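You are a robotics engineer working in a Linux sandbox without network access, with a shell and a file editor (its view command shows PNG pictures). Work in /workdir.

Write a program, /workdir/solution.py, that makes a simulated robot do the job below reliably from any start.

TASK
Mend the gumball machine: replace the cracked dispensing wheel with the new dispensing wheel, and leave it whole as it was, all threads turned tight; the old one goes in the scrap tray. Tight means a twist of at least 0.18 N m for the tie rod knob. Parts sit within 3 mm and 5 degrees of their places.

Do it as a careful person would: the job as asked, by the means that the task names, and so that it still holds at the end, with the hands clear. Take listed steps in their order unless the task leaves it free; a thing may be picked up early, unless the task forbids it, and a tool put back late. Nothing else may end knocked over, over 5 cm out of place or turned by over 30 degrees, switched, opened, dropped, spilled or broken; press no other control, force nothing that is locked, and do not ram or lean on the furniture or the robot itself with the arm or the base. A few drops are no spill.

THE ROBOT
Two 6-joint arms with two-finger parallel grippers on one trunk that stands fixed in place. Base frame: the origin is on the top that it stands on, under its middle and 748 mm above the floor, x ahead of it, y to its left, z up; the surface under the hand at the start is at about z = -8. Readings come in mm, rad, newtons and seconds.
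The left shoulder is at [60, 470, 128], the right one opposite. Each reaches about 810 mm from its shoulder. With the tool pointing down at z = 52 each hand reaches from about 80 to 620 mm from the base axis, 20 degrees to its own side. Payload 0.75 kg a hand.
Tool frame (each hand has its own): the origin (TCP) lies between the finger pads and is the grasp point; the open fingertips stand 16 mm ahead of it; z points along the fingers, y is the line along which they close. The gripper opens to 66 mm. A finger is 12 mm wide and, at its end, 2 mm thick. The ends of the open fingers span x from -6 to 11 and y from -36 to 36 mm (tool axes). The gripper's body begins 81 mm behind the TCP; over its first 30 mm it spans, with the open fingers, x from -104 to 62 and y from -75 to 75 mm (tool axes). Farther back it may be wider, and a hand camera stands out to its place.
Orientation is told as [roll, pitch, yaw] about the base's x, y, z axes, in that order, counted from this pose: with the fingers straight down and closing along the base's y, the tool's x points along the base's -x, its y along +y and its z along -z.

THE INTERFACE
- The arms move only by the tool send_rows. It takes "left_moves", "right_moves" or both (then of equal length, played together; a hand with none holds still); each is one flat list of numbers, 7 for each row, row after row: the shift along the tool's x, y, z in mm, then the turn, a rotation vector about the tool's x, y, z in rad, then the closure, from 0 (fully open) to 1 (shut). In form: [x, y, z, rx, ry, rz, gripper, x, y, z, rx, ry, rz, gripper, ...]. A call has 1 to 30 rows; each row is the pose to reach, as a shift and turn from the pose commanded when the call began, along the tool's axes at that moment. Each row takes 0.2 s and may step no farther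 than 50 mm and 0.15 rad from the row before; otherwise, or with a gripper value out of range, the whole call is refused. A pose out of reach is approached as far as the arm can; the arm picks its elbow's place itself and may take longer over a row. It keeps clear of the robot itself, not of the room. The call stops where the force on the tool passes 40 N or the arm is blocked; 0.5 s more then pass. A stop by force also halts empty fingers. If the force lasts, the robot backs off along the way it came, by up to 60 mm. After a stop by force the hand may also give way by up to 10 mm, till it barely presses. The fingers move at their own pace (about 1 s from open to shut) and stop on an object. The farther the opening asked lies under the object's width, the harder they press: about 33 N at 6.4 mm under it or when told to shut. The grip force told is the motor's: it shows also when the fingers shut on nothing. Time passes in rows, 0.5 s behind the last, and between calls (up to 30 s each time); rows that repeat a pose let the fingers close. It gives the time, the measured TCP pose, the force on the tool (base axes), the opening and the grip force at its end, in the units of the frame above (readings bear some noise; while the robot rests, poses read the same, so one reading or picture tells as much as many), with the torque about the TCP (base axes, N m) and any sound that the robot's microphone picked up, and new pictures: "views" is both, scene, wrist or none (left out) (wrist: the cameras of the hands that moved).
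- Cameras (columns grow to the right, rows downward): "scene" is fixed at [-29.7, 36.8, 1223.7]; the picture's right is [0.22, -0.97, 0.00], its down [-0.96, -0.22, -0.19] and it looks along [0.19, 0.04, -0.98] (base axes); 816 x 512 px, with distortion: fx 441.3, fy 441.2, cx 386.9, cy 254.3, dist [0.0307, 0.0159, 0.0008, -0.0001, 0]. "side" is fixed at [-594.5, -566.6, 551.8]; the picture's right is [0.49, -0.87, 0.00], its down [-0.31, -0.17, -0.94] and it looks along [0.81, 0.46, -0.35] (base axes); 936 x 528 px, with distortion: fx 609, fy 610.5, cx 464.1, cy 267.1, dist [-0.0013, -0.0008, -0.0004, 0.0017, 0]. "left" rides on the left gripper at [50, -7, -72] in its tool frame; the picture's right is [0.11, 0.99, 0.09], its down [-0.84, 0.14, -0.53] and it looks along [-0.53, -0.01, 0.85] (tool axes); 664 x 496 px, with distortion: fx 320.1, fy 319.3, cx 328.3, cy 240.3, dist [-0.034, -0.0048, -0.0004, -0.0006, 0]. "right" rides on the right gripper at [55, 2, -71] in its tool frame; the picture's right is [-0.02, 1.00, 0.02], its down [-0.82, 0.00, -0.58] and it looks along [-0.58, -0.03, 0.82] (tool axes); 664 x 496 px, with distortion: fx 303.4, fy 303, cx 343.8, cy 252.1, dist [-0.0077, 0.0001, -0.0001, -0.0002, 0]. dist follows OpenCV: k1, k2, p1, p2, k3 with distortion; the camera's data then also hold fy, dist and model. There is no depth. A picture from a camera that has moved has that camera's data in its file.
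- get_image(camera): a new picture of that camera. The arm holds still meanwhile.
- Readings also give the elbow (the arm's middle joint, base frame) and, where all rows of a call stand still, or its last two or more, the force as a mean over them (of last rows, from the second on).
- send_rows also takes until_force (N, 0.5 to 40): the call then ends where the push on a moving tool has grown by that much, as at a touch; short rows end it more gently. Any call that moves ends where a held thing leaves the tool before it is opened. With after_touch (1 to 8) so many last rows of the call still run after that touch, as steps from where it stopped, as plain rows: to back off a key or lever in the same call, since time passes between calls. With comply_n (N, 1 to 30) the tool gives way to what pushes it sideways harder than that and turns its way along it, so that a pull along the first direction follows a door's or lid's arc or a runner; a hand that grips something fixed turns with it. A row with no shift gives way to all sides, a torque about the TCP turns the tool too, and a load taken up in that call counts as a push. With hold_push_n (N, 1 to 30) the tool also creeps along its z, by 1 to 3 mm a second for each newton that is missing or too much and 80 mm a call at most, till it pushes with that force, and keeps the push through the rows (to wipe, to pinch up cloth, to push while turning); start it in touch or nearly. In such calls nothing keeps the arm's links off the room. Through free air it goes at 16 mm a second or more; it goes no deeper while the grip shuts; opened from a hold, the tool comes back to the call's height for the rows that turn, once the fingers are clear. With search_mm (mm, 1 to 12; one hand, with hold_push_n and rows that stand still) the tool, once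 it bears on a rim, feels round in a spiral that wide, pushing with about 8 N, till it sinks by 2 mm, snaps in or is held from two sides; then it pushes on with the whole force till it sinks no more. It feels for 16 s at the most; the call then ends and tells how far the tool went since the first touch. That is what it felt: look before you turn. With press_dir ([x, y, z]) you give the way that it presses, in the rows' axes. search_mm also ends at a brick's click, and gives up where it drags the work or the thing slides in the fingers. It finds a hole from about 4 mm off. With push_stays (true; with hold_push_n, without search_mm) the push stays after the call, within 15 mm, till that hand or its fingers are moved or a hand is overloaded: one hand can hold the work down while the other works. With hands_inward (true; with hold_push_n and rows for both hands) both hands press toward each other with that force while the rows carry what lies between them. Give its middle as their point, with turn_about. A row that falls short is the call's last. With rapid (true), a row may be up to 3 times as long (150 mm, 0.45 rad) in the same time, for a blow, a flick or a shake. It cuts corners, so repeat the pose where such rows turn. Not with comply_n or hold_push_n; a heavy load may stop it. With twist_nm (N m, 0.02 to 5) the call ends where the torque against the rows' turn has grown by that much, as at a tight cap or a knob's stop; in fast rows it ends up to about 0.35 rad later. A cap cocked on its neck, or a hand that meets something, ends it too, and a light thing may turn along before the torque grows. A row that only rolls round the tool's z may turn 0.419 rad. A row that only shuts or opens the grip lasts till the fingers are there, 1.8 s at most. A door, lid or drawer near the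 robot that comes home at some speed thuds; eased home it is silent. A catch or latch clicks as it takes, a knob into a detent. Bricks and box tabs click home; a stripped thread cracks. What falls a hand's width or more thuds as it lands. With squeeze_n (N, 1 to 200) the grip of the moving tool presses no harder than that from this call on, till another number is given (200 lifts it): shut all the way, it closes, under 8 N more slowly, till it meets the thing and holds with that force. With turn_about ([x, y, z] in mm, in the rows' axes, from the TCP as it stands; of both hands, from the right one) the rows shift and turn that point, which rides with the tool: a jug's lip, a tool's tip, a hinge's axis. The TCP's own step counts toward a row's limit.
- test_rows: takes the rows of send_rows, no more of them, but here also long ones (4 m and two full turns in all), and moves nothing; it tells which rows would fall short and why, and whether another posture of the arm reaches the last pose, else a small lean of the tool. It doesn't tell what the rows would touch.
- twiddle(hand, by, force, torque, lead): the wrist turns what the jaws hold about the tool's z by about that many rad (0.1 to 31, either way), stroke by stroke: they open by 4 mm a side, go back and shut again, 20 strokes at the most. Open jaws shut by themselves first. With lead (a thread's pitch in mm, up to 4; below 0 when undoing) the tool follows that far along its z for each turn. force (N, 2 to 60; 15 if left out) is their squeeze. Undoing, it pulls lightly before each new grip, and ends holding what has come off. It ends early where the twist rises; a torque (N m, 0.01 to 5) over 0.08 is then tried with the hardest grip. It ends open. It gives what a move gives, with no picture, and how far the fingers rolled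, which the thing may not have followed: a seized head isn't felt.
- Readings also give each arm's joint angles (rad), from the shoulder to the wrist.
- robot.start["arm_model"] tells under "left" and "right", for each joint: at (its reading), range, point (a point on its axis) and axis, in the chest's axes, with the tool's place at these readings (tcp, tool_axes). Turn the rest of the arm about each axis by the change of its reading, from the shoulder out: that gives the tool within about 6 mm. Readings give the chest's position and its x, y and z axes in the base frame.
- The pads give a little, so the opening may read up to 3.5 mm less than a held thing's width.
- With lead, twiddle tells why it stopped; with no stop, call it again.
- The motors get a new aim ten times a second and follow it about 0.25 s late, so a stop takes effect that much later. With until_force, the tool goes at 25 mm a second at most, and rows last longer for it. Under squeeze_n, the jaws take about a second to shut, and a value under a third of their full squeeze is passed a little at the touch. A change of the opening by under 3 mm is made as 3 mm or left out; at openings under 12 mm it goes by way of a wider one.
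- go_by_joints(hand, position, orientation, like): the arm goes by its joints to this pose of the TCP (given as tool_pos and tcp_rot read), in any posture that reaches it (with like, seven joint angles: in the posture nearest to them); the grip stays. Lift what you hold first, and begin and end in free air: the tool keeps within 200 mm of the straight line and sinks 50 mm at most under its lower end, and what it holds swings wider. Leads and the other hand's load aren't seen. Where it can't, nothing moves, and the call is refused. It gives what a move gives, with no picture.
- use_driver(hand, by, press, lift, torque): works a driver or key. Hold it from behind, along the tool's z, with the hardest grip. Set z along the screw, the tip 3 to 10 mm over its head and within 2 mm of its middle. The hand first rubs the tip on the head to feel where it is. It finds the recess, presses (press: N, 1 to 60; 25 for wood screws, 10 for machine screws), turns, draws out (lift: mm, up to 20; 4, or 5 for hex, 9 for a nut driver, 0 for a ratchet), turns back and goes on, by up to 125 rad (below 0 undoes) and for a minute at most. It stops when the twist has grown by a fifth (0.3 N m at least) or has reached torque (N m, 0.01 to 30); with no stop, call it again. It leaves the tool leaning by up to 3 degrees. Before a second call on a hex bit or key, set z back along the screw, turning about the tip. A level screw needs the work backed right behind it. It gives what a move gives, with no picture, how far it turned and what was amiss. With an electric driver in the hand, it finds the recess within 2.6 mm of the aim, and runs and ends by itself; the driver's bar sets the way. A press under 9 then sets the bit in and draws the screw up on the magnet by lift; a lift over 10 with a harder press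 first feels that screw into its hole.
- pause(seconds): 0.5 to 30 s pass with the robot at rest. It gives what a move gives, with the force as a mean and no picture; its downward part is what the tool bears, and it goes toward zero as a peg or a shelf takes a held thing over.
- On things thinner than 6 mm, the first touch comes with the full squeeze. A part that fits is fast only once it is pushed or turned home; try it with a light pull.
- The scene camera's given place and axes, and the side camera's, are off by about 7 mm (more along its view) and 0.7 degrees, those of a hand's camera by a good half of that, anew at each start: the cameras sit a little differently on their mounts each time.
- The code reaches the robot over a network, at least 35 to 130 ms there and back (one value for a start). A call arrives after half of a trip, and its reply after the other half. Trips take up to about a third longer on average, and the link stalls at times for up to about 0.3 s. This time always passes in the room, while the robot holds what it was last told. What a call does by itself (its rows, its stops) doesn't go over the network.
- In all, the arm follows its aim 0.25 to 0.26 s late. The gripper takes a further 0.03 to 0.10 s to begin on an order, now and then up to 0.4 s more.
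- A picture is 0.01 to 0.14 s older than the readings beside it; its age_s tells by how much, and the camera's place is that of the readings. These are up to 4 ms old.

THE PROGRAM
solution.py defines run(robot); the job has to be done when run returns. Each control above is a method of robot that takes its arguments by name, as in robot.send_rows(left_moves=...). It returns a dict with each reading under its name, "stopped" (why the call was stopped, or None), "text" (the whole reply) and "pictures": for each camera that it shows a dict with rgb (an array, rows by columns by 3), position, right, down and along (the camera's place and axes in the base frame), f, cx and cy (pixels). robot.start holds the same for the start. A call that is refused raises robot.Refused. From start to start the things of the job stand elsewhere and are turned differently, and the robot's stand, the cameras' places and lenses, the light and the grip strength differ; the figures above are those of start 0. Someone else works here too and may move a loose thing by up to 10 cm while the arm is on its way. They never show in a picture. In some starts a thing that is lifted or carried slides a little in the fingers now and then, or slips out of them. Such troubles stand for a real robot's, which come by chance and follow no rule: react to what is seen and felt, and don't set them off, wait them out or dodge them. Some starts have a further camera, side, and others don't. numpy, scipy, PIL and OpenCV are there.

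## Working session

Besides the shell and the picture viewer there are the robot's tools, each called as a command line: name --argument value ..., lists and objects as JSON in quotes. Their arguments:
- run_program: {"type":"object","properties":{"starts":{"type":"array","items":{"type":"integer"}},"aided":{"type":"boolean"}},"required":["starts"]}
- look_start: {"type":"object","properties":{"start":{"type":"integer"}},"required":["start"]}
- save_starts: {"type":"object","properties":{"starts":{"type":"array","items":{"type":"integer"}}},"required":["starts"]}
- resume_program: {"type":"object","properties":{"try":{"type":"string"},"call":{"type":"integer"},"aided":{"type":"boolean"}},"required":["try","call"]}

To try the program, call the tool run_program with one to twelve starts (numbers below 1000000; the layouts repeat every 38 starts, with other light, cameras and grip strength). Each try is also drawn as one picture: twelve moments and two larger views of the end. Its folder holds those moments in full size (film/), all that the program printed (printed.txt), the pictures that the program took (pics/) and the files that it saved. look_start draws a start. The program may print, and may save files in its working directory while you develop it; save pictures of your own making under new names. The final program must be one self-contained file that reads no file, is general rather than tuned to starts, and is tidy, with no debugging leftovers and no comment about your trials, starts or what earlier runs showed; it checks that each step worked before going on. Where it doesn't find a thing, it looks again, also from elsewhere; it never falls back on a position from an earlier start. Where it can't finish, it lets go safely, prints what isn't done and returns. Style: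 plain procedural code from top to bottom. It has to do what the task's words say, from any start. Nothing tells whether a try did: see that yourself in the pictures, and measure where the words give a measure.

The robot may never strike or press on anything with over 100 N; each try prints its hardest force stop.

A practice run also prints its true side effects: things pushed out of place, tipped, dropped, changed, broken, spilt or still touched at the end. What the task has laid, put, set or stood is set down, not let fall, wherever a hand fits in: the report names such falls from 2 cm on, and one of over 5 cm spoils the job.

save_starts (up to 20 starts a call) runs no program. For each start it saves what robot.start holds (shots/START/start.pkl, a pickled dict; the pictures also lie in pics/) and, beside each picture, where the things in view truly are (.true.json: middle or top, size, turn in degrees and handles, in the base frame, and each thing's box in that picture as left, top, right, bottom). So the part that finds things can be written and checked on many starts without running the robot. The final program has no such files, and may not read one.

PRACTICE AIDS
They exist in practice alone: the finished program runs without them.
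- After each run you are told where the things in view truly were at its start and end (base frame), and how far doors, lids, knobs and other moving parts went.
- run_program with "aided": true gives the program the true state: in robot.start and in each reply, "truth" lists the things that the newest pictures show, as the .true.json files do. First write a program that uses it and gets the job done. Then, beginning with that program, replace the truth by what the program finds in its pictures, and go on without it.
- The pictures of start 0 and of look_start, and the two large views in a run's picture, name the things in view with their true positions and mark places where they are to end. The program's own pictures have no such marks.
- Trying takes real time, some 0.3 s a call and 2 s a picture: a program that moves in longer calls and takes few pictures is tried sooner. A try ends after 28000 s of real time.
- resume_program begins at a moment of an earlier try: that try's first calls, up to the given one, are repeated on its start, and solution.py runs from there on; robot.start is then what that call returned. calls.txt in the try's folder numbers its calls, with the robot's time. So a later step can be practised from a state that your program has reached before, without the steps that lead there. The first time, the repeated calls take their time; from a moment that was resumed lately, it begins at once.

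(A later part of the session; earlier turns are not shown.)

```bash
cd /workdir && cat build.sh && wc -l dev/*.py && cat dev/a_geo.py dev/b_shapes.py
```

```text
#!/bin/bash
cd /workdir; cat dev/a_geo.py dev/b_shapes.py dev/c_see.py dev/d_move.py dev/e_find.py dev/f_job.py > solution.py
[ -n "$1" ] && cat dev/z_debug.py >> solution.py
[ -n "$2" ] && cat dev/$2.py >> solution.py
python3 -m py_compile solution.py && wc -l solution.py
   145 dev/a_geo.py
    80 dev/b_shapes.py
   214 dev/c_see.py
   244 dev/d_move.py
    24 dev/e1.py
    26 dev/e10.py
    22 dev/e11.py
    11 dev/e12.py
     9 dev/e13.py
    21 dev/e2.py
    19 dev/e3.py
    13 dev/e4.py
    13 dev/e5.py
    16 dev/e6.py
    10 dev/e7.py
    27 dev/e8.py
    22 dev/e9.py
   218 dev/e_find.py
   482 dev/f_job.py
    23 dev/kin.py
    39 dev/lib0.py
    78 dev/lib1.py
    32 dev/lib2.py
     6 dev/model0.py
    38 dev/x1.py
    31 dev/x2.py
    56 dev/xr.py
   114 dev/z_debug.py
  2033 total
import contextlib
import itertools

import cv2
import numpy as np
from scipy.spatial.transform import Rotation

HANDS = ("left", "right")
UP = np.array([0.0, 0.0, 1.0])
DOWNWARD = np.diag([-1.0, 1.0, -1.0])

# The robot, its newest readings, what the hands hold and which parts are stacked on the machine.
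STATE = {}
# What is believed at present. Per hand: six joint offsets, then its camera's shift and turn.
# Per thing: its foot point (the rod's top), tilts about x and y, yaw, scale, and stretch along its x and z.
KNOWN = {}


class Stuck(Exception):
    """The job cannot go on."""


class Slipped(Exception):
    """The held part has left the fingers."""


# ---------------------------------------------------------------- geometry

def turn(vector):
    return cv2.Rodrigues(np.array(vector, float))[0]


def turn_vector(matrix):
    return Rotation.from_matrix(matrix).as_rotvec()


def frame(place, axes=np.eye(3)):
    pose = np.eye(4)
    pose[:3, :3], pose[:3, 3] = axes, place
    return pose


def shifted(pose, shift):
    return frame(pose[:3, 3] + shift, pose[:3, :3])


def level(heading):
    return np.array([np.cos(heading), np.sin(heading), 0.0])


def apply(pose, points):
    return np.asarray(points) @ pose[:3, :3].T + pose[:3, 3]


def unpack(six):
    return frame(six[:3], turn([six[3], six[4], 0]) @ turn(six[5] * UP))


def pack(pose):
    axis = np.cross(UP, pose[:3, 2])
    tilt = axis * np.arctan2(np.linalg.norm(axis), pose[2, 2]) / max(np.linalg.norm(axis), 1e-9)
    rest = turn(-tilt) @ pose[:3, :3]
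    return np.r_[pose[:3, 3], tilt[:2], np.arctan2(rest[1, 0], rest[0, 0])]


def wrap(angle, period=2 * np.pi):
    return (angle + period / 2) % period - period / 2


def forward(hand, joints, jacobian=False):
    """The tool's pose at six joint angles."""
    arm = STATE["arm"][hand]
    axes, shift, lines = np.eye(3), np.zeros(3), []
    for angle, point, axis in zip(joints - arm["at"], arm["point"], arm["axis"]):
        lines.append((axes @ axis, axes @ point + shift))
        step = turn(axis * angle)
        shift = shift + axes @ (point - step @ point)
        axes = axes @ step
    pose = frame(shift, axes) @ arm["tool"]
    if not jacobian:
        return pose
    axis, point = np.array(lines).transpose(1, 0, 2)
    return pose, np.c_[np.cross(axis, pose[:3, 3] - point), 300 * axis].T


def inverse(hand, pose, joints):
    """Joint angles near the given ones for a tool pose, and by how much they miss it."""
    joints = np.array(joints, float)
    for _ in range(60):
        now, jacobian = forward(hand, joints, True)
        miss = np.r_[pose[:3, 3] - now[:3, 3], 300 * turn_vector(pose[:3, :3] @ now[:3, :3].T)]
        if np.abs(miss).max() < 0.01:
            break
        step = np.linalg.solve(jacobian.T @ jacobian + 4 * np.eye(6), jacobian.T @ miss)
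        joints += step * min(1, 0.3 / np.abs(step).max())
    return joints, np.abs(miss).max()


def read_pose(hand):
    reading = STATE["reading"]
    axes = Rotation.from_euler("xyz", reading[hand + "_tcp_rot"]).as_matrix() @ DOWNWARD
    return frame(reading[hand + "_tool_pos"], axes)


def note(reading):
    """Keep a reply's readings, with joint angles refined from the finer pose readings."""
    STATE["reading"], STATE["joints"] = reading, {}
    for hand in HANDS:
        joints = np.delete(reading[hand + "_joint angles"], 2) * STATE["arm"][hand]["sense"]
        STATE["joints"][hand] = inverse(hand, read_pose(hand), joints)[0]
    return reading


def tool(hand, moment=STATE):
    """Where the tool truly is, by the present calibration."""
    return forward(hand, moment["joints"][hand] + KNOWN[hand][:6])


def pose_of(name, moment=STATE):
    """Where a thing is, now or at the moment of a view; a held part rides with its hand."""
    pose = unpack(KNOWN[name])
    if name in moment["held"]:
        hand, undo_grasp = moment["held"][name]
        pose = tool(hand, moment) @ undo_grasp @ pose
    return pose


def load_arms(start):
    """Read the arms' models, counting the joints of the mirrored arm the same way round as the other's."""
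    chest = frame(start["chest position"])
    STATE["arm"] = {}
    for hand in HANDS:
        model = start["arm_model"][hand]
        arm = {key: np.delete(model[key], 2, axis=0) for key in ("at", "range", "point", "axis")}
        arm["point"] = apply(chest, arm["point"])
        arm["sense"] = np.where([1, 0, 0, 1, 0, 1], np.sign(arm["axis"][0, 2]), 1)
        arm["at"] *= arm["sense"]
        arm["axis"] *= (arm["sense"] / np.linalg.norm(arm["axis"], axis=1))[:, None]
        axes = Rotation.from_matrix(np.transpose(model["tool_axes"])).as_matrix()
        arm["tool"] = chest @ frame(model["tcp"], axes)
        STATE["arm"][hand] = arm
        KNOWN[hand] = np.zeros(12)
    note(start)




# ---------------------------------------------------------------- the things' shapes

def ring(radius, height, centre=(0, 0), sides=48):
    angles = np.arange(sides) * 2 * np.pi / sides
    return np.c_[centre[0] + radius * np.cos(angles), centre[1] + radius * np.sin(angles), np.full(sides, height)]


def lathe(*profile):
    """Stacked circles, each given as (radius, height)."""
    return np.concatenate([ring(*step) for step in profile])


def slab(*profile):
    """Stacked rounded rectangles, each given as (half length, half width, corner radius, height)."""
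    quarter = ring(1, 0, sides=16)[:5]
    return np.concatenate([(quarter * corner + [long - corner, wide - corner, height]) * [sx, sy, 1]
                           for long, wide, corner, height in profile for sx in (1, -1) for sy in (1, -1)])


def band(radius, low, high):
    lower, upper = ring(radius, low), ring(radius, high)
    return [(np.array([lower[i], lower[i - 1], upper[i], upper[i - 1]]), 1) for i in range(len(lower))]


def finger_shape(gap, margin=0.0):
    """The fingers in the tool frame: their sharp front parts, then rough rear parts."""
    front = np.array([[9.18, 0, 15.74], [9.18, 1.61, 15.74], [-0.63, 0, 15.79], [-23.84, 6.29, -50],
                      [17.3, 19.51, -25], [17.3, 0, -25]]) + [0, gap / 2 - 0.56, 0]
    rear = front[[4, 3, 3, 4, 3]] + [[0.3, 0, 1], [0, -0.3, 1], [-5, -2, -35], [14, 70, -10], [0, 90, -25]]
    if margin:
        front = np.concatenate([front + margin * np.array(way) for way in ([1, 1, 1], [1, -1, 1], [-1, -1, 1])])
    return [(piece * [1, side, 1], mark) for piece, mark in ((front, 1), (rear, -1)) for side in (1, -1)]


# A shape lists convex pieces from back to front, in mm at scale 1, each with a mark. Edges show where
# the marks differ; the ground has the mark 0, and a piece with -1 only hides what is behind it.
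BODY = [(slab((72.5, 72.5, 33, 0), (73.2, 73.2, 33, 12.7), (61.8, 61.8, 18.6, 17)), 1),
        (slab((61.8, 61.8, 18.6, 17), (59.9, 59.9, 26.7, 92)), 1),
        (lathe((60.3, 92), (60.3, 106.7), (57.4, 112.2)), 1)]
BULB = lathe((50, 0), (51.5, 22), (63, 43), (65, 61), (61, 81), (50, 96), (36, 103))
COVERED_BODY = BODY + [(lathe((58.5, 112), (58.5, 120)), -1), (BULB + 109 * UP, -1)]
LID = [(lathe((34.7, 0), (34.7, 8)), 1), (lathe((35.35, 8), (35.35, 11.6), (34.1, 13)), 1),
       (lathe((19.1, 13), (19.1, 26), (17.4, 27.8)), 1)]
ROD_LENGTH = 154
SHAFT = [(lathe((1, -ROD_LENGTH), (3.1, 4 - ROD_LENGTH), (3.1, -20)), 1)]
KNOB = [(lathe((10, -21), (10, -16.5)), -1), (lathe((15.5, -16.5), (15.5, -0.6), (15.1, 0)), 2), (ring(15.1, 0), 3)]
WHEEL = [(lathe((41.4, 0), (41.4, 11.5)), 0), (ring(41.4, 11.5), 2),
         *[(ring(11.2, 11.5, centre[1::-1], 24), 1) for centre in ring(27.4, 0, sides=3)],
         (lathe((15.5, 11.5), (15.5, 30)), -1), (ring(13, 30), 2), (ring(8.26, 29.9), 1)]
SHAPES = {
    "whole machine": COVERED_BODY + [(lathe((38, 208), (39.5, 218), (39.5, 236), (23, 250)), 0),
                                     (lathe((31.5, 210.5), (31.5, 216)), 1), (lathe((32.6, 216), (32.6, 220)), -1),
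                                     *[(points + 219.7 * UP, 1) for points, _ in LID],
                                     (lathe((16.5, 247), (16.5, 270)), -1)],
    "machine": COVERED_BODY,
    "open machine": BODY + [(ring(57.1, 114.2), 0), (ring(51, 113.7), 1),
                            (lathe((45, 100), (45, 112), (20, 132)), -1)],
    "old wheel": WHEEL,
    "new wheel": WHEEL,
    "globe": [(BULB, 0)] + band(31.35, 101.7, 107.35),
    "lid": LID,
    "seated lid": [(lathe((32.5, -11), (32.5, 0)), -1)] + LID,
    "rod": SHAFT + KNOB,
    "shaft": SHAFT + [(lathe((17, -22), (17, 0)), -1)],
    "seated rod": KNOB,
    "stand": [(slab((26.7, 26.7, 0.5, 0), (26.7, 26.7, 0.5, 53.5)), 1), (slab((26.7, 26.7, 0.5, 53.5)), 2),
              (slab((3.9, 3.9, 0.1, 53.5)), 0)],
    "tray": [(slab((72, 58, 8, 0), (74, 60, 8, 35)), 1)],
}


def shape_of(name, view):
    name = view.get("detail", name)
    if name == "fingers":
        return finger_shape(view["gap"])
    if name == "machine" and "globe" not in view["stack"]:
        return SHAPES["open machine"]
    return SHAPES["seated " + name if name in ("lid", "rod") and name in view["stack"] else name]
```

```bash
cd /workdir && cat dev/c_see.py dev/d_move.py
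```

```text
# ---------------------------------------------------------------- fitting shapes to pictures

def redness(rgb):
    red, green = rgb[..., :1], rgb[..., 1:2]
    return np.clip((red - green) / (red + green + 15) / 0.35, 0, 1)


def warmth(rgb):
    red, blue = rgb[..., :1], rgb[..., 2:]
    return (red - blue) / (red + blue + 15) / 0.25


def darkness(rgb):
    return -rgb.sum(-1, keepdims=True) / 800


def contrast(rgb):
    """A tone of three channels, whose edges count whichever way they go."""
    return np.log(rgb + 10)


def tone_of(name):
    if name.endswith("machine") or name in ("lid", "globe"):
        return redness
    return {"fingers": darkness, "tray": warmth}.get(name, contrast)


def make_view(hand, picture):
    """A hand camera's undistorted picture with the state that belongs to it."""
    lens = np.array([[picture["f"], 0, picture["cx"]],
                     [0, picture.get("fy", picture["f"]), picture["cy"]], [0, 0, 1]])
    rgb = np.ascontiguousarray(picture["rgb"], np.float32)
    maps = cv2.initUndistortRectifyMap(lens, np.array(picture.get("dist", np.zeros(5)), float), None, lens,
                                       rgb.shape[1::-1], cv2.CV_32FC1)
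    axes = Rotation.from_matrix(np.transpose([picture["right"], picture["down"], picture["along"]])).as_matrix()
    STATE["mount"].setdefault(hand, np.linalg.inv(read_pose(hand)) @ frame(picture["position"], axes))
    return {"hand": hand, "lens": lens, "rgb": cv2.remap(rgb, *maps, cv2.INTER_LINEAR, None, cv2.BORDER_REPLICATE),
            "gap": STATE["reading"][hand + "_finger_gap"], "joints": STATE["joints"],
            "held": dict(STATE["held"]), "stack": list(STATE["stack"]), "slopes": {}}


def shoot(hand):
    return make_view(hand, STATE["robot"].get_image(camera=hand)["pictures"][hand])


def camera_pose(view):
    fix, mount = KNOWN[view["hand"]], STATE["mount"][view["hand"]]
    return tool(view["hand"], view) @ frame(mount[:3, 3] + fix[6:9], turn(fix[9:]) @ mount[:3, :3])


def scaled_pose(name, moment=STATE):
    scale, long, tall = KNOWN[name][6:]
    return pose_of(name, moment) @ np.diag([scale * long, scale, scale * tall, 1])


def to_camera(view, name):
    """From the coordinates of a thing's shape to the camera's."""
    pose = tool(view["hand"], view) if name == "fingers" else scaled_pose(name, view)
    return np.linalg.inv(camera_pose(view)) @ pose


def project(view, points):
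    flat = points[..., :2] / np.maximum(points[..., 2:], 3.0)
    return flat * view["lens"].diagonal()[:2] + view["lens"][:2, 2]


def sample(image, pixels, how=cv2.INTER_LINEAR, border=cv2.BORDER_REPLICATE):
    return cv2.remap(image, pixels.astype(np.float32), None, how, borderMode=border)


def outline(view, name, spacing):
    """The points of a thing's visible edges, and the picture directions in which the mark falls there."""
    height, width = view["rgb"].shape[:2]
    pieces, pose = shape_of(name, view), to_camera(view, name)
    layers = [(apply(pose, points), mark) for points, mark in pieces]
    above = view["stack"][view["stack"].index(name):] if name in view["stack"] else []
    for cover in {*above, *view["held"], "fingers"} - {name}:
        shape, pose = finger_shape(view["gap"], 1.5) if cover == "fingers" else SHAPES[cover], to_camera(view, cover)
        layers += [(apply(pose, points), -1) for points, _ in shape]
    owner, hulls = np.zeros((height, width), np.uint8), []
    for index, (points, _) in enumerate(layers):
        pixels = np.clip(project(view, points), -4000, 4000)
        hull = cv2.convexHull(pixels.astype(np.float32), returnPoints=False)[:, 0]
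        cv2.fillConvexPoly(owner, np.round(pixels[hull] * 8).astype(np.int32), index + 1, shift=3)
        hulls.append((pixels, hull))
    marks = np.array([0] + [mark for _, mark in layers])
    spots, normals = [], []
    for index, ((points, mark), (pixels, hull)) in enumerate(zip(pieces, hulls)):
        after = np.roll(hull, -1)
        side = pixels[after] - pixels[hull]
        length = np.linalg.norm(side, axis=1) + 1e-6
        along = np.arange(0, 0.999 * length.sum(), spacing)
        k = np.searchsorted(np.cumsum(length), along)
        share = (1 - (np.cumsum(length)[k] - along) / length[k])[:, None]
        at = pixels[hull[k]] + share * side[k]
        out = side[k, ::-1] * [1, -1] / length[k, None]
        inside, outside, beyond = sample(owner, at + np.multiply.outer([-1.2, 1.8, 3.5], out), cv2.INTER_NEAREST)
        keep = (inside == index + 1) & (marks[outside] == marks[beyond]) & (marks[outside] != mark)
        keep &= (np.minimum(marks[outside], mark) >= 0) & (at > 8).all(1) & (at < [width - 9, height - 9]).all(1)
        depth = np.maximum(layers[index][0][:, 2:], 3.0)
        share = share * depth[hull[k]] / (share * depth[hull[k]] + (1 - share) * depth[after[k]])
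        spots.append((points[hull[k]] * (1 - share) + points[after[k]] * share)[keep])
        normals.append((out * np.sign(mark - marks[outside])[:, None])[keep])
    return np.concatenate(spots), np.concatenate(normals)


def best_shift(view, tone, pixels, normals, span):
    """The shift in the picture that lays an outline best on the edges."""
    step = max(1.0, span / 14)
    if (tone, span) not in view["slopes"]:
        smooth = np.atleast_3d(cv2.GaussianBlur(tone(view["rgb"]), (0, 0), step))
        slopes = np.stack(np.gradient(smooth, axis=(1, 0)), -1) * np.float32(step)
        steepest = (slopes ** 2).sum(3).argmax(2)
        slope = np.take_along_axis(slopes, steepest[..., None, None], 2)[:, :, 0]
        view["slopes"] = {(tone, span): slope / (np.linalg.norm(slope, axis=2, keepdims=True) + 0.05)}
    steps = np.arange(-span, span + 0.1, step)
    shifts = np.stack(np.meshgrid(steps, steps), -1).reshape(-1, 2)
    falls = -(sample(view["slopes"][tone, span], pixels + shifts[:, None]) * normals).sum(2)
    score = (np.abs(falls) if tone is contrast else falls).mean(1)
    return shifts[np.argmax(score * (1 - 0.1 * (shifts ** 2).sum(1) / span ** 2))]


def find_edges(view, tone, pixels, normals, reach):
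    """Along each normal, where the tone falls most steeply, and whether that is a real edge."""
    steps = np.arange(-reach - 3, reach + 3.1, 0.5)
    line = pixels[:, None] + steps[:, None] * normals[:, None]
    across = (normals[:, ::-1] * [1, -1])[:, None]
    rgb = np.mean([sample(view["rgb"], line + k * across) for k in (-1.3, 0, 1.3)], axis=0)
    tones = tone(rgb)
    fall = (tones[:, :-6] - tones[:, 6:])[:, 3:-3]
    fall = np.linalg.norm(fall, axis=2) if tone is contrast else fall[..., 0]
    best = np.argmax(fall * (1 - 0.4 * (steps[6:-6] / reach) ** 2), axis=1)
    rows, near = np.arange(len(best))[:, None], best[:, None] + np.arange(2, 11)
    change = rgb[rows, near - 1] - rgb[rows, near + 1]
    weight = np.maximum((change * change.sum(1, keepdims=True)).sum(2), 0) ** 2 + 1e-9
    offset = (weight * steps[near]).sum(1) / weight.sum(1)
    return pixels + offset[:, None] * normals, fall[rows[:, 0], best] > 0.1


def match(view, name, reach, span=0):
    """A sight: points of a thing's outline, paired with the edges that the picture shows near them."""
    spots, normals = outline(view, name, 2.0 if name == "rod" else 4.0)
    pairs = np.zeros((0, 7))
    if len(spots):
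        pixels = project(view, apply(to_camera(view, name), spots))
        if span:
            pixels += best_shift(view, tone_of(name), pixels, normals, span)
        edges, good = find_edges(view, tone_of(name), pixels, normals, reach)
        pairs = np.c_[spots, normals, edges][good]
    return {"view": view, "name": name, "pairs": pairs, "count": len(spots)}


def misfit(sight):
    view, pairs = sight["view"], sight["pairs"]
    pixels = project(view, apply(to_camera(view, sight["name"]), pairs[:, :3]))
    return ((pixels - pairs[:, 5:]) * pairs[:, 3:5]).sum(1)


def agreement(sight):
    """The share of the expected outline that lies on edges."""
    return np.sum(np.abs(misfit(sight)) < 1.4) / max(sight["count"], 30)


def adjust(sights, priors, tolerance):
    """Robust least squares on the beliefs named in priors, each given as (mean, spread)."""
    free = [(key, i) for key, (_, spread) in priors.items() for i in np.flatnonzero(spread)]
    mean, spread = (np.array([priors[key][k][i] for key, i in free], float) for k in (0, 1))
    for _ in range(3):
        normal = np.eye(len(free))
        pull = (np.array([KNOWN[key][i] for key, i in free]) - mean) / spread
        for sight in sights:
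            view, name, error = sight["view"], sight["name"], misfit(sight)
            slopes = np.zeros((len(error), len(free) + 3))
            for column, (key, i) in enumerate(free):
                if key in (name, view["hand"]):
                    KNOWN[key][i] += 1e-3 * spread[column]
                    slopes[:, column] = (misfit(sight) - error) * 1e3
                    KNOWN[key][i] -= 1e-3 * spread[column]
            if name != "fingers":
                # The joints' play shifts each picture's camera a little on its own.
                points, normals = apply(to_camera(view, name), sight["pairs"][:, :3]), sight["pairs"][:, 3:5]
                for k, nudge in enumerate(0.5 * np.eye(3)):
                    slopes[:, k - 3] = ((project(view, points + nudge) - project(view, points)) * normals).sum(1)
            weight = 1 / (1 + (error / tolerance) ** 2) ** 2 / np.clip(tolerance, 1.5, 3) ** 2
            full, side = slopes.T @ (slopes * weight[:, None]), slopes.T @ (error * weight)
            play = full[:-3, -3:] @ np.linalg.inv(full[-3:, -3:] + np.eye(3))
            normal += full[:-3, :-3] - play @ full[-3:, :-3]
            pull += side[:-3] - play @ side[-3:]
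        for (key, i), step in zip(free, np.linalg.solve(normal, -pull) * spread):
            KNOWN[key][i] += step


def fit(targets, priors, span=0, reaches=(10, 6, 3, 3)):
    """Fit beliefs to (view, thing) targets from coarse to fine; returns the last sights."""
    for reach in reaches:
        sights = [match(view, name, reach, span) for view, name in targets]
        if span:
            adjust(sights, priors, 2 * span)
        adjust(sights, priors, reach / 2.5)
        span = 0
    return sights


def locate(name, views, spread, span=14, least=0.5, reaches=(8, 5, 3, 3)):
    """Refine a thing's pose near where it is believed. Returns the best sight, or None if it is not there."""
    before = KNOWN[name].copy()
    sight = max(fit([(view, name) for view in views], {name: (before, spread)}, span, reaches), key=agreement)
    sight["agreement"], sight["pose"] = agreement(sight), KNOWN[name].copy()
    if sight["agreement"] >= least:
        return sight
    KNOWN[name] = before
    return None


# ---------------------------------------------------------------- moving the arms

# Corners of the gripper's body, its two cameras and the wrist, then the fingertips, in the tool frame.
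GRIPPER = np.array([[x, side * y, z] for side in (1, -1) for x, y, z in (
    (-104, 25, -81), (-65, 25, -81), (-25, 75, -81), (30, 75, -81), (0, 55, -45), (68, 20, -58), (40, 40, -130),
    (40, 40, -180), (30, 40, -230), (10, 35, 16))], float)
# Upright cylinders (x, y, radius, top) round the robot's own mast and the arms' bases.
FIXTURES = [(0, 0, 56, 75), (0, 0, 40, 135), (-20, 0, 36, 230), (-55, 0, 36, 330), (-90, 0, 36, 430),
            (60, 470, 100, 170), (60, -470, 100, 170)]
# Upright cylinders (radius, top) round each thing at scale 1.
BULK = {"machine": [(90, 100), (62, 132)], "globe": [(64, 90), (48, 104), (32, 121)], "lid": [(36, 28)],
        "rod": [(16, 0)], "old wheel": [(42, 32)], "new wheel": [(42, 32)], "stand": [(38, 54)], "tray": [(85, 36)]}


def other(hand):
    return HANDS[1 - HANDS.index(hand)]


def held_by(hand):
    return [name for name, (holder, _) in STATE["held"].items() if holder == hand]


def shoulder(hand):
    return STATE["arm"][hand]["point"][1]


def polar(hand, place):
    """Bearing and level distance of a place from the shoulder."""
    x, y = place[:2] - shoulder(hand)[:2]
    return np.arctan2(y, x), np.hypot(x, y)


def nearer_hand(name):
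    return min(HANDS, key=lambda hand: polar(hand, KNOWN[name])[1])


def hand_axes(heading, lean, spin=0.0):
    """The tool pointing down, then leaning toward a heading; its camera looks that way from behind."""
    return turn(heading * UP) @ turn([0, -lean, 0]) @ DOWNWARD @ turn(spin * UP)


def rolled_over(pose):
    """Whether a leaning hand is rolled half round, with its camera on top."""
    return pose[2, 0] > 0.5


def spin_of(hand, pose):
    return -np.sign(shoulder(hand)[1]) * np.pi * rolled_over(pose)


def heading_of(pose):
    x, y = pose[:2, 2] if rolled_over(pose) else -pose[:2, 0]
    return np.arctan2(y, x)


def clearance(points):
    """How far the points stay from the robot's fixtures and from all known things that are not held."""
    posts = np.array(FIXTURES + [(*KNOWN[name][:2], radius * KNOWN[name][6], KNOWN[name][2] + top * KNOWN[name][6])
                                 for name in BULK if name in KNOWN and name not in STATE["held"]
                                 for radius, top in BULK[name]])
    aside = np.linalg.norm(points[:, None, :2] - posts[:, :2], axis=2) - posts[:, 2]
    return np.maximum(aside, points[:, 2:] - posts[:, 3]).min()


def ease(hand, pose):
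    """Roughly by how many mm a pose keeps off the arm's limits and off obstacles, less a toll for twisting."""
    bearing = polar(hand, pose[:3, 3])[0]
    twist = wrap(heading_of(pose) - bearing)
    wrist = pose[:3, 3] - 200 * pose[:3, 2] - shoulder(hand)
    room = min(30, 595 - np.linalg.norm(wrist), (np.hypot(*wrist[:2]) - 30) / 2,
               clearance(apply(pose, GRIPPER[GRIPPER[:, 2] < 0])))
    if abs(twist) > 1.9 or room < -30:
        return -100.0
    joints, miss = inverse(hand, pose, [bearing, 0, 1.6, 0, 1.2, spin_of(hand, pose) - twist])
    limits = STATE["arm"][hand]["range"]
    angle = min((joints - limits[:, 0]).min(), (limits[:, 1] - joints).min(), joints[4] - 0.05, 1.8 - abs(joints[3]))
    return min(room, 120 * (angle - 0.05)) - 8 * abs(twist) - 10 * miss


def send(hand, rows, **options):
    """Send rows of shifts and turns with the present grip; notices when a held part is gone."""
    moves = [float(value) for row in rows for value in (*row, STATE["grip"][hand])]
    reply = note(STATE["robot"].send_rows(**{hand + "_moves": moves}, **options))
    for name, (holder, _) in list(STATE["held"].items()):
        if reply[holder + "_finger_gap"] < STATE["width"] - 6:
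            let_go_of(name)
            raise Slipped(name)
    return reply


def let_go_of(name):
    KNOWN[name][:6] = pack(pose_of(name))
    del STATE["held"][name]


def set_gap(hand, gap):
    STATE["grip"][hand] = max(0.0, 1 - gap / 66)
    return send(hand, np.zeros((1, 6)))[hand + "_finger_gap"]


def roll(hand, angle, advance=0.0, step=0.4, **options):
    count = int(abs(angle) / step) + 1
    return send(hand, np.outer(np.arange(1, count + 1) / count, [0, 0, advance, 0, 0, angle]), **options)


def plan(hand, poses, step):
    """The joint angles on straight lines from pose to pose, or None if the arm cannot follow them."""
    path, start, joints = [], tool(hand), STATE["joints"][hand] + KNOWN[hand][:6]
    least, most = STATE["arm"][hand]["range"].T
    for pose in poses:
        shift, swing = pose[:3, 3] - start[:3, 3], turn_vector(pose[:3, :3] @ start[:3, :3].T)
        count = int(max(np.linalg.norm(shift) / step, np.linalg.norm(swing) / 0.1)) + 1
        for share in np.arange(1, count + 1) / count:
            between = frame(start[:3, 3] + share * shift, turn(share * swing) @ start[:3, :3])
            joints, miss = inverse(hand, between, joints)
            path.append(joints - KNOWN[hand][:6])
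            if miss > 5 or (path[-1] < least).any() or (path[-1] > most).any():
                return None
        start = pose
    return path


def as_row(change):
    return [*change[:3, 3], *turn_vector(change[:3, :3])]


def move(hand, *poses, step=36.0):
    """Go from pose to pose and tell whether nothing stopped it. Each joint is led by its friction's dead band."""
    path = plan(hand, poses, step)
    if not path:
        raise Stuck("a place is out of the %s arm's reach" % hand)
    dead_band = np.array([4.5, np.clip(polar(hand, poses[-1][:3, 3])[1] / 55, 3, 9), 8.5, 2.3, 2.5, 5]) / 1000
    for first in range(0, len(path), 30):
        at, lead, rows = STATE["joints"][hand], STATE["lead"][hand], []
        undo = np.linalg.inv(forward(hand, at + lead))
        for joints in path[first:first + 30]:
            moving = np.abs(joints - at) > 0.0012
            lead, at = np.where(moving, np.sign(joints - at) * dead_band, lead), np.where(moving, joints, at)
            rows.append(as_row(undo @ forward(hand, at + lead)))
        STATE["lead"][hand] = np.zeros(6)
        if send(hand, rows)["stopped"] or np.linalg.norm((read_pose(hand) - forward(hand, at))[:3, 3]) > 15:
            return False
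        STATE["lead"][hand] = np.clip(at + lead - STATE["joints"][hand], -dead_band, dead_band)
    return True


def relax(hand, rise=0.0):
    """Take back the joints' lead and a downward push, so that the arm strains no way."""
    at, lead = STATE["joints"][hand], STATE["lead"][hand]
    if rise or lead.any():
        STATE["lead"][hand] = np.zeros(6)
        send(hand, [as_row(np.linalg.inv(forward(hand, at + lead)) @ shifted(forward(hand, at), rise * UP))])


def settle(hand, pose, within=0.8, step=8.0, point=np.zeros(3)):
    """Repeat a move till a point that rides with the tool has truly arrived; if the hand bears, stay above."""
    owed = 0.0
    for tries in range(6):
        miss = apply(tool(hand), point) - apply(pose, point)
        if np.hypot(*miss[:2]) < within and abs(miss[2]) < 2.2:
            return
        owed = owed + miss[2] if tries and miss[2] > 0 else 0.0
        if owed > 4 and STATE["reading"][hand + "_ft_force"][2] > 8:
            relax(hand, owed)
            pose, owed = shifted(pose, (miss[2] + 1.5) * UP), 0.0
        move(hand, pose, step=step)


def arc(hand, start, goal, height, inward, ramp):
    """Poses on a swing round the shoulder: up to a height over a ramp's length, and drawn inward halfway."""
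    (bearing, radius), (last_bearing, last_radius) = polar(hand, start[:3, 3]), polar(hand, goal[:3, 3])
    swing = last_bearing - bearing + wrap(heading_of(goal) - last_bearing) - wrap(heading_of(start) - bearing)
    spin = spin_of(hand, goal) - spin_of(hand, start)
    nod = turn_vector((turn(swing * UP) @ start[:3, :3]).T @ goal[:3, :3] @ turn(-spin * UP))
    length = np.linalg.norm(goal[:2, 3] - start[:2, 3]) + 30 * (abs(swing) + abs(spin))
    poses = []
    for share in np.linspace(0, 1, int(length / 30) + 2):
        out = radius + share * (last_radius - radius) - inward * np.sin(share * np.pi)
        place = shoulder(hand) + out * level(bearing + share * (last_bearing - bearing))
        place[2] = start[2, 3] + share * (goal[2, 3] - start[2, 3])
        place[2] += max(height - place[2], 0) * (min(min(share, 1 - share) * length / ramp, 1) if ramp else 1)
        axes = turn(share * swing * UP) @ start[:3, :3] @ turn(share * nod) @ turn(share * spin * UP)
        poses.append(frame(place, axes))
    return poses


def travel(hand, goal):
    """Go up as far as needed, across, and down to a pose, with the hand and its load clear of everything."""
    start = tool(hand)
    points = np.concatenate([GRIPPER] + [apply(np.linalg.inv(start) @ scaled_pose(name), SHAPES[name][0][0][::4])
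                                         for name in held_by(hand)])
    low, high = sorted([start[2, 3], goal[2, 3]])
    routes = []
    for height in [*np.arange(low, high, 40), high, *np.arange(high + 20, max(high + 30, 300), 20)]:
        for inward, ramp in ((0, 0), (60, 0), (0, 100)):
            poses = arc(hand, start, goal, height, inward, ramp)
            room = clearance(np.concatenate([apply(pose, points) for pose in poses]))
            stretch = max(np.linalg.norm(apply(pose, -200 * UP) - shoulder(hand)) for pose in poses)
            routes.append((min(room, 25, 2 * (600 - stretch)) - 0.03 * (height + inward + ramp), room, poses))
    for _, room, poses in sorted(routes, key=lambda route: -route[0]):
        if room > 0 and plan(hand, poses + [goal], 36):
            if move(hand, *poses, goal):
                return
            break
    raise Stuck("the %s arm finds no free way" % hand)


def overlook(hand, bearing, radius=175.0):
    """Look over the table from high above, tilting back for the nearest part; an empty hand opens to see more."""
    place = shoulder(hand) * [1, 1, 0] + max(radius, 175) * level(bearing) + 330 * UP
    pose = frame(place, hand_axes(bearing, 0.12 - max(175 - radius, 0) / 330))
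    if np.linalg.norm(apply(tool(hand), 200 * UP) - apply(pose, 200 * UP)) > 15:
        STATE["grip"][hand] = float(bool(held_by(hand)))
        travel(hand, pose)


def rest(hand):
    overlook(hand, polar(hand, KNOWN.get("machine", tool(hand)[:3, 3]))[0])


def lower(hand, goal, mouths):
    """Step down to a pose, slowly at the heights where a part may catch, till something bears it.

    Returns how far above the pose that was. Inside an opening the hand lets itself be guided sideways."""
    small = 1.2 + polar(hand, goal[:3, 3])[1] / 150
    height, free, owed = tool(hand)[2, 3] - goal[2, 3], [], 0.0
    while height > -15 and owed < 6 * small:
        room = min(height - mouth - 5 for mouth in (*mouths, 0) if height > mouth - 8 or mouth == 0)
        step = small if owed > small else np.clip(room, small, 30)
        went = move(hand, shifted(goal, (height - step) * UP), step=4.0)
        off, force = (tool(hand) - goal)[:3, 3], STATE["reading"][hand + "_ft_force"][2]
        short, height = step - (height - off[2]), off[2]
        stalled, load = short > step / 2, force - min(free[-3:], default=2)
        owed = owed * stalled + max(short, 0)
        if not went or load > 12 or (stalled and load > (4 if height < 2.5 else 9)):
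            break
        if not stalled:
            free.append(max(force, 0))
        if height < max(mouths, default=0) - 5:
            goal = shifted(goal, off * [0.4, 0.4, 0])
    relax(hand, min(owed, 30) * went)
    return height
```

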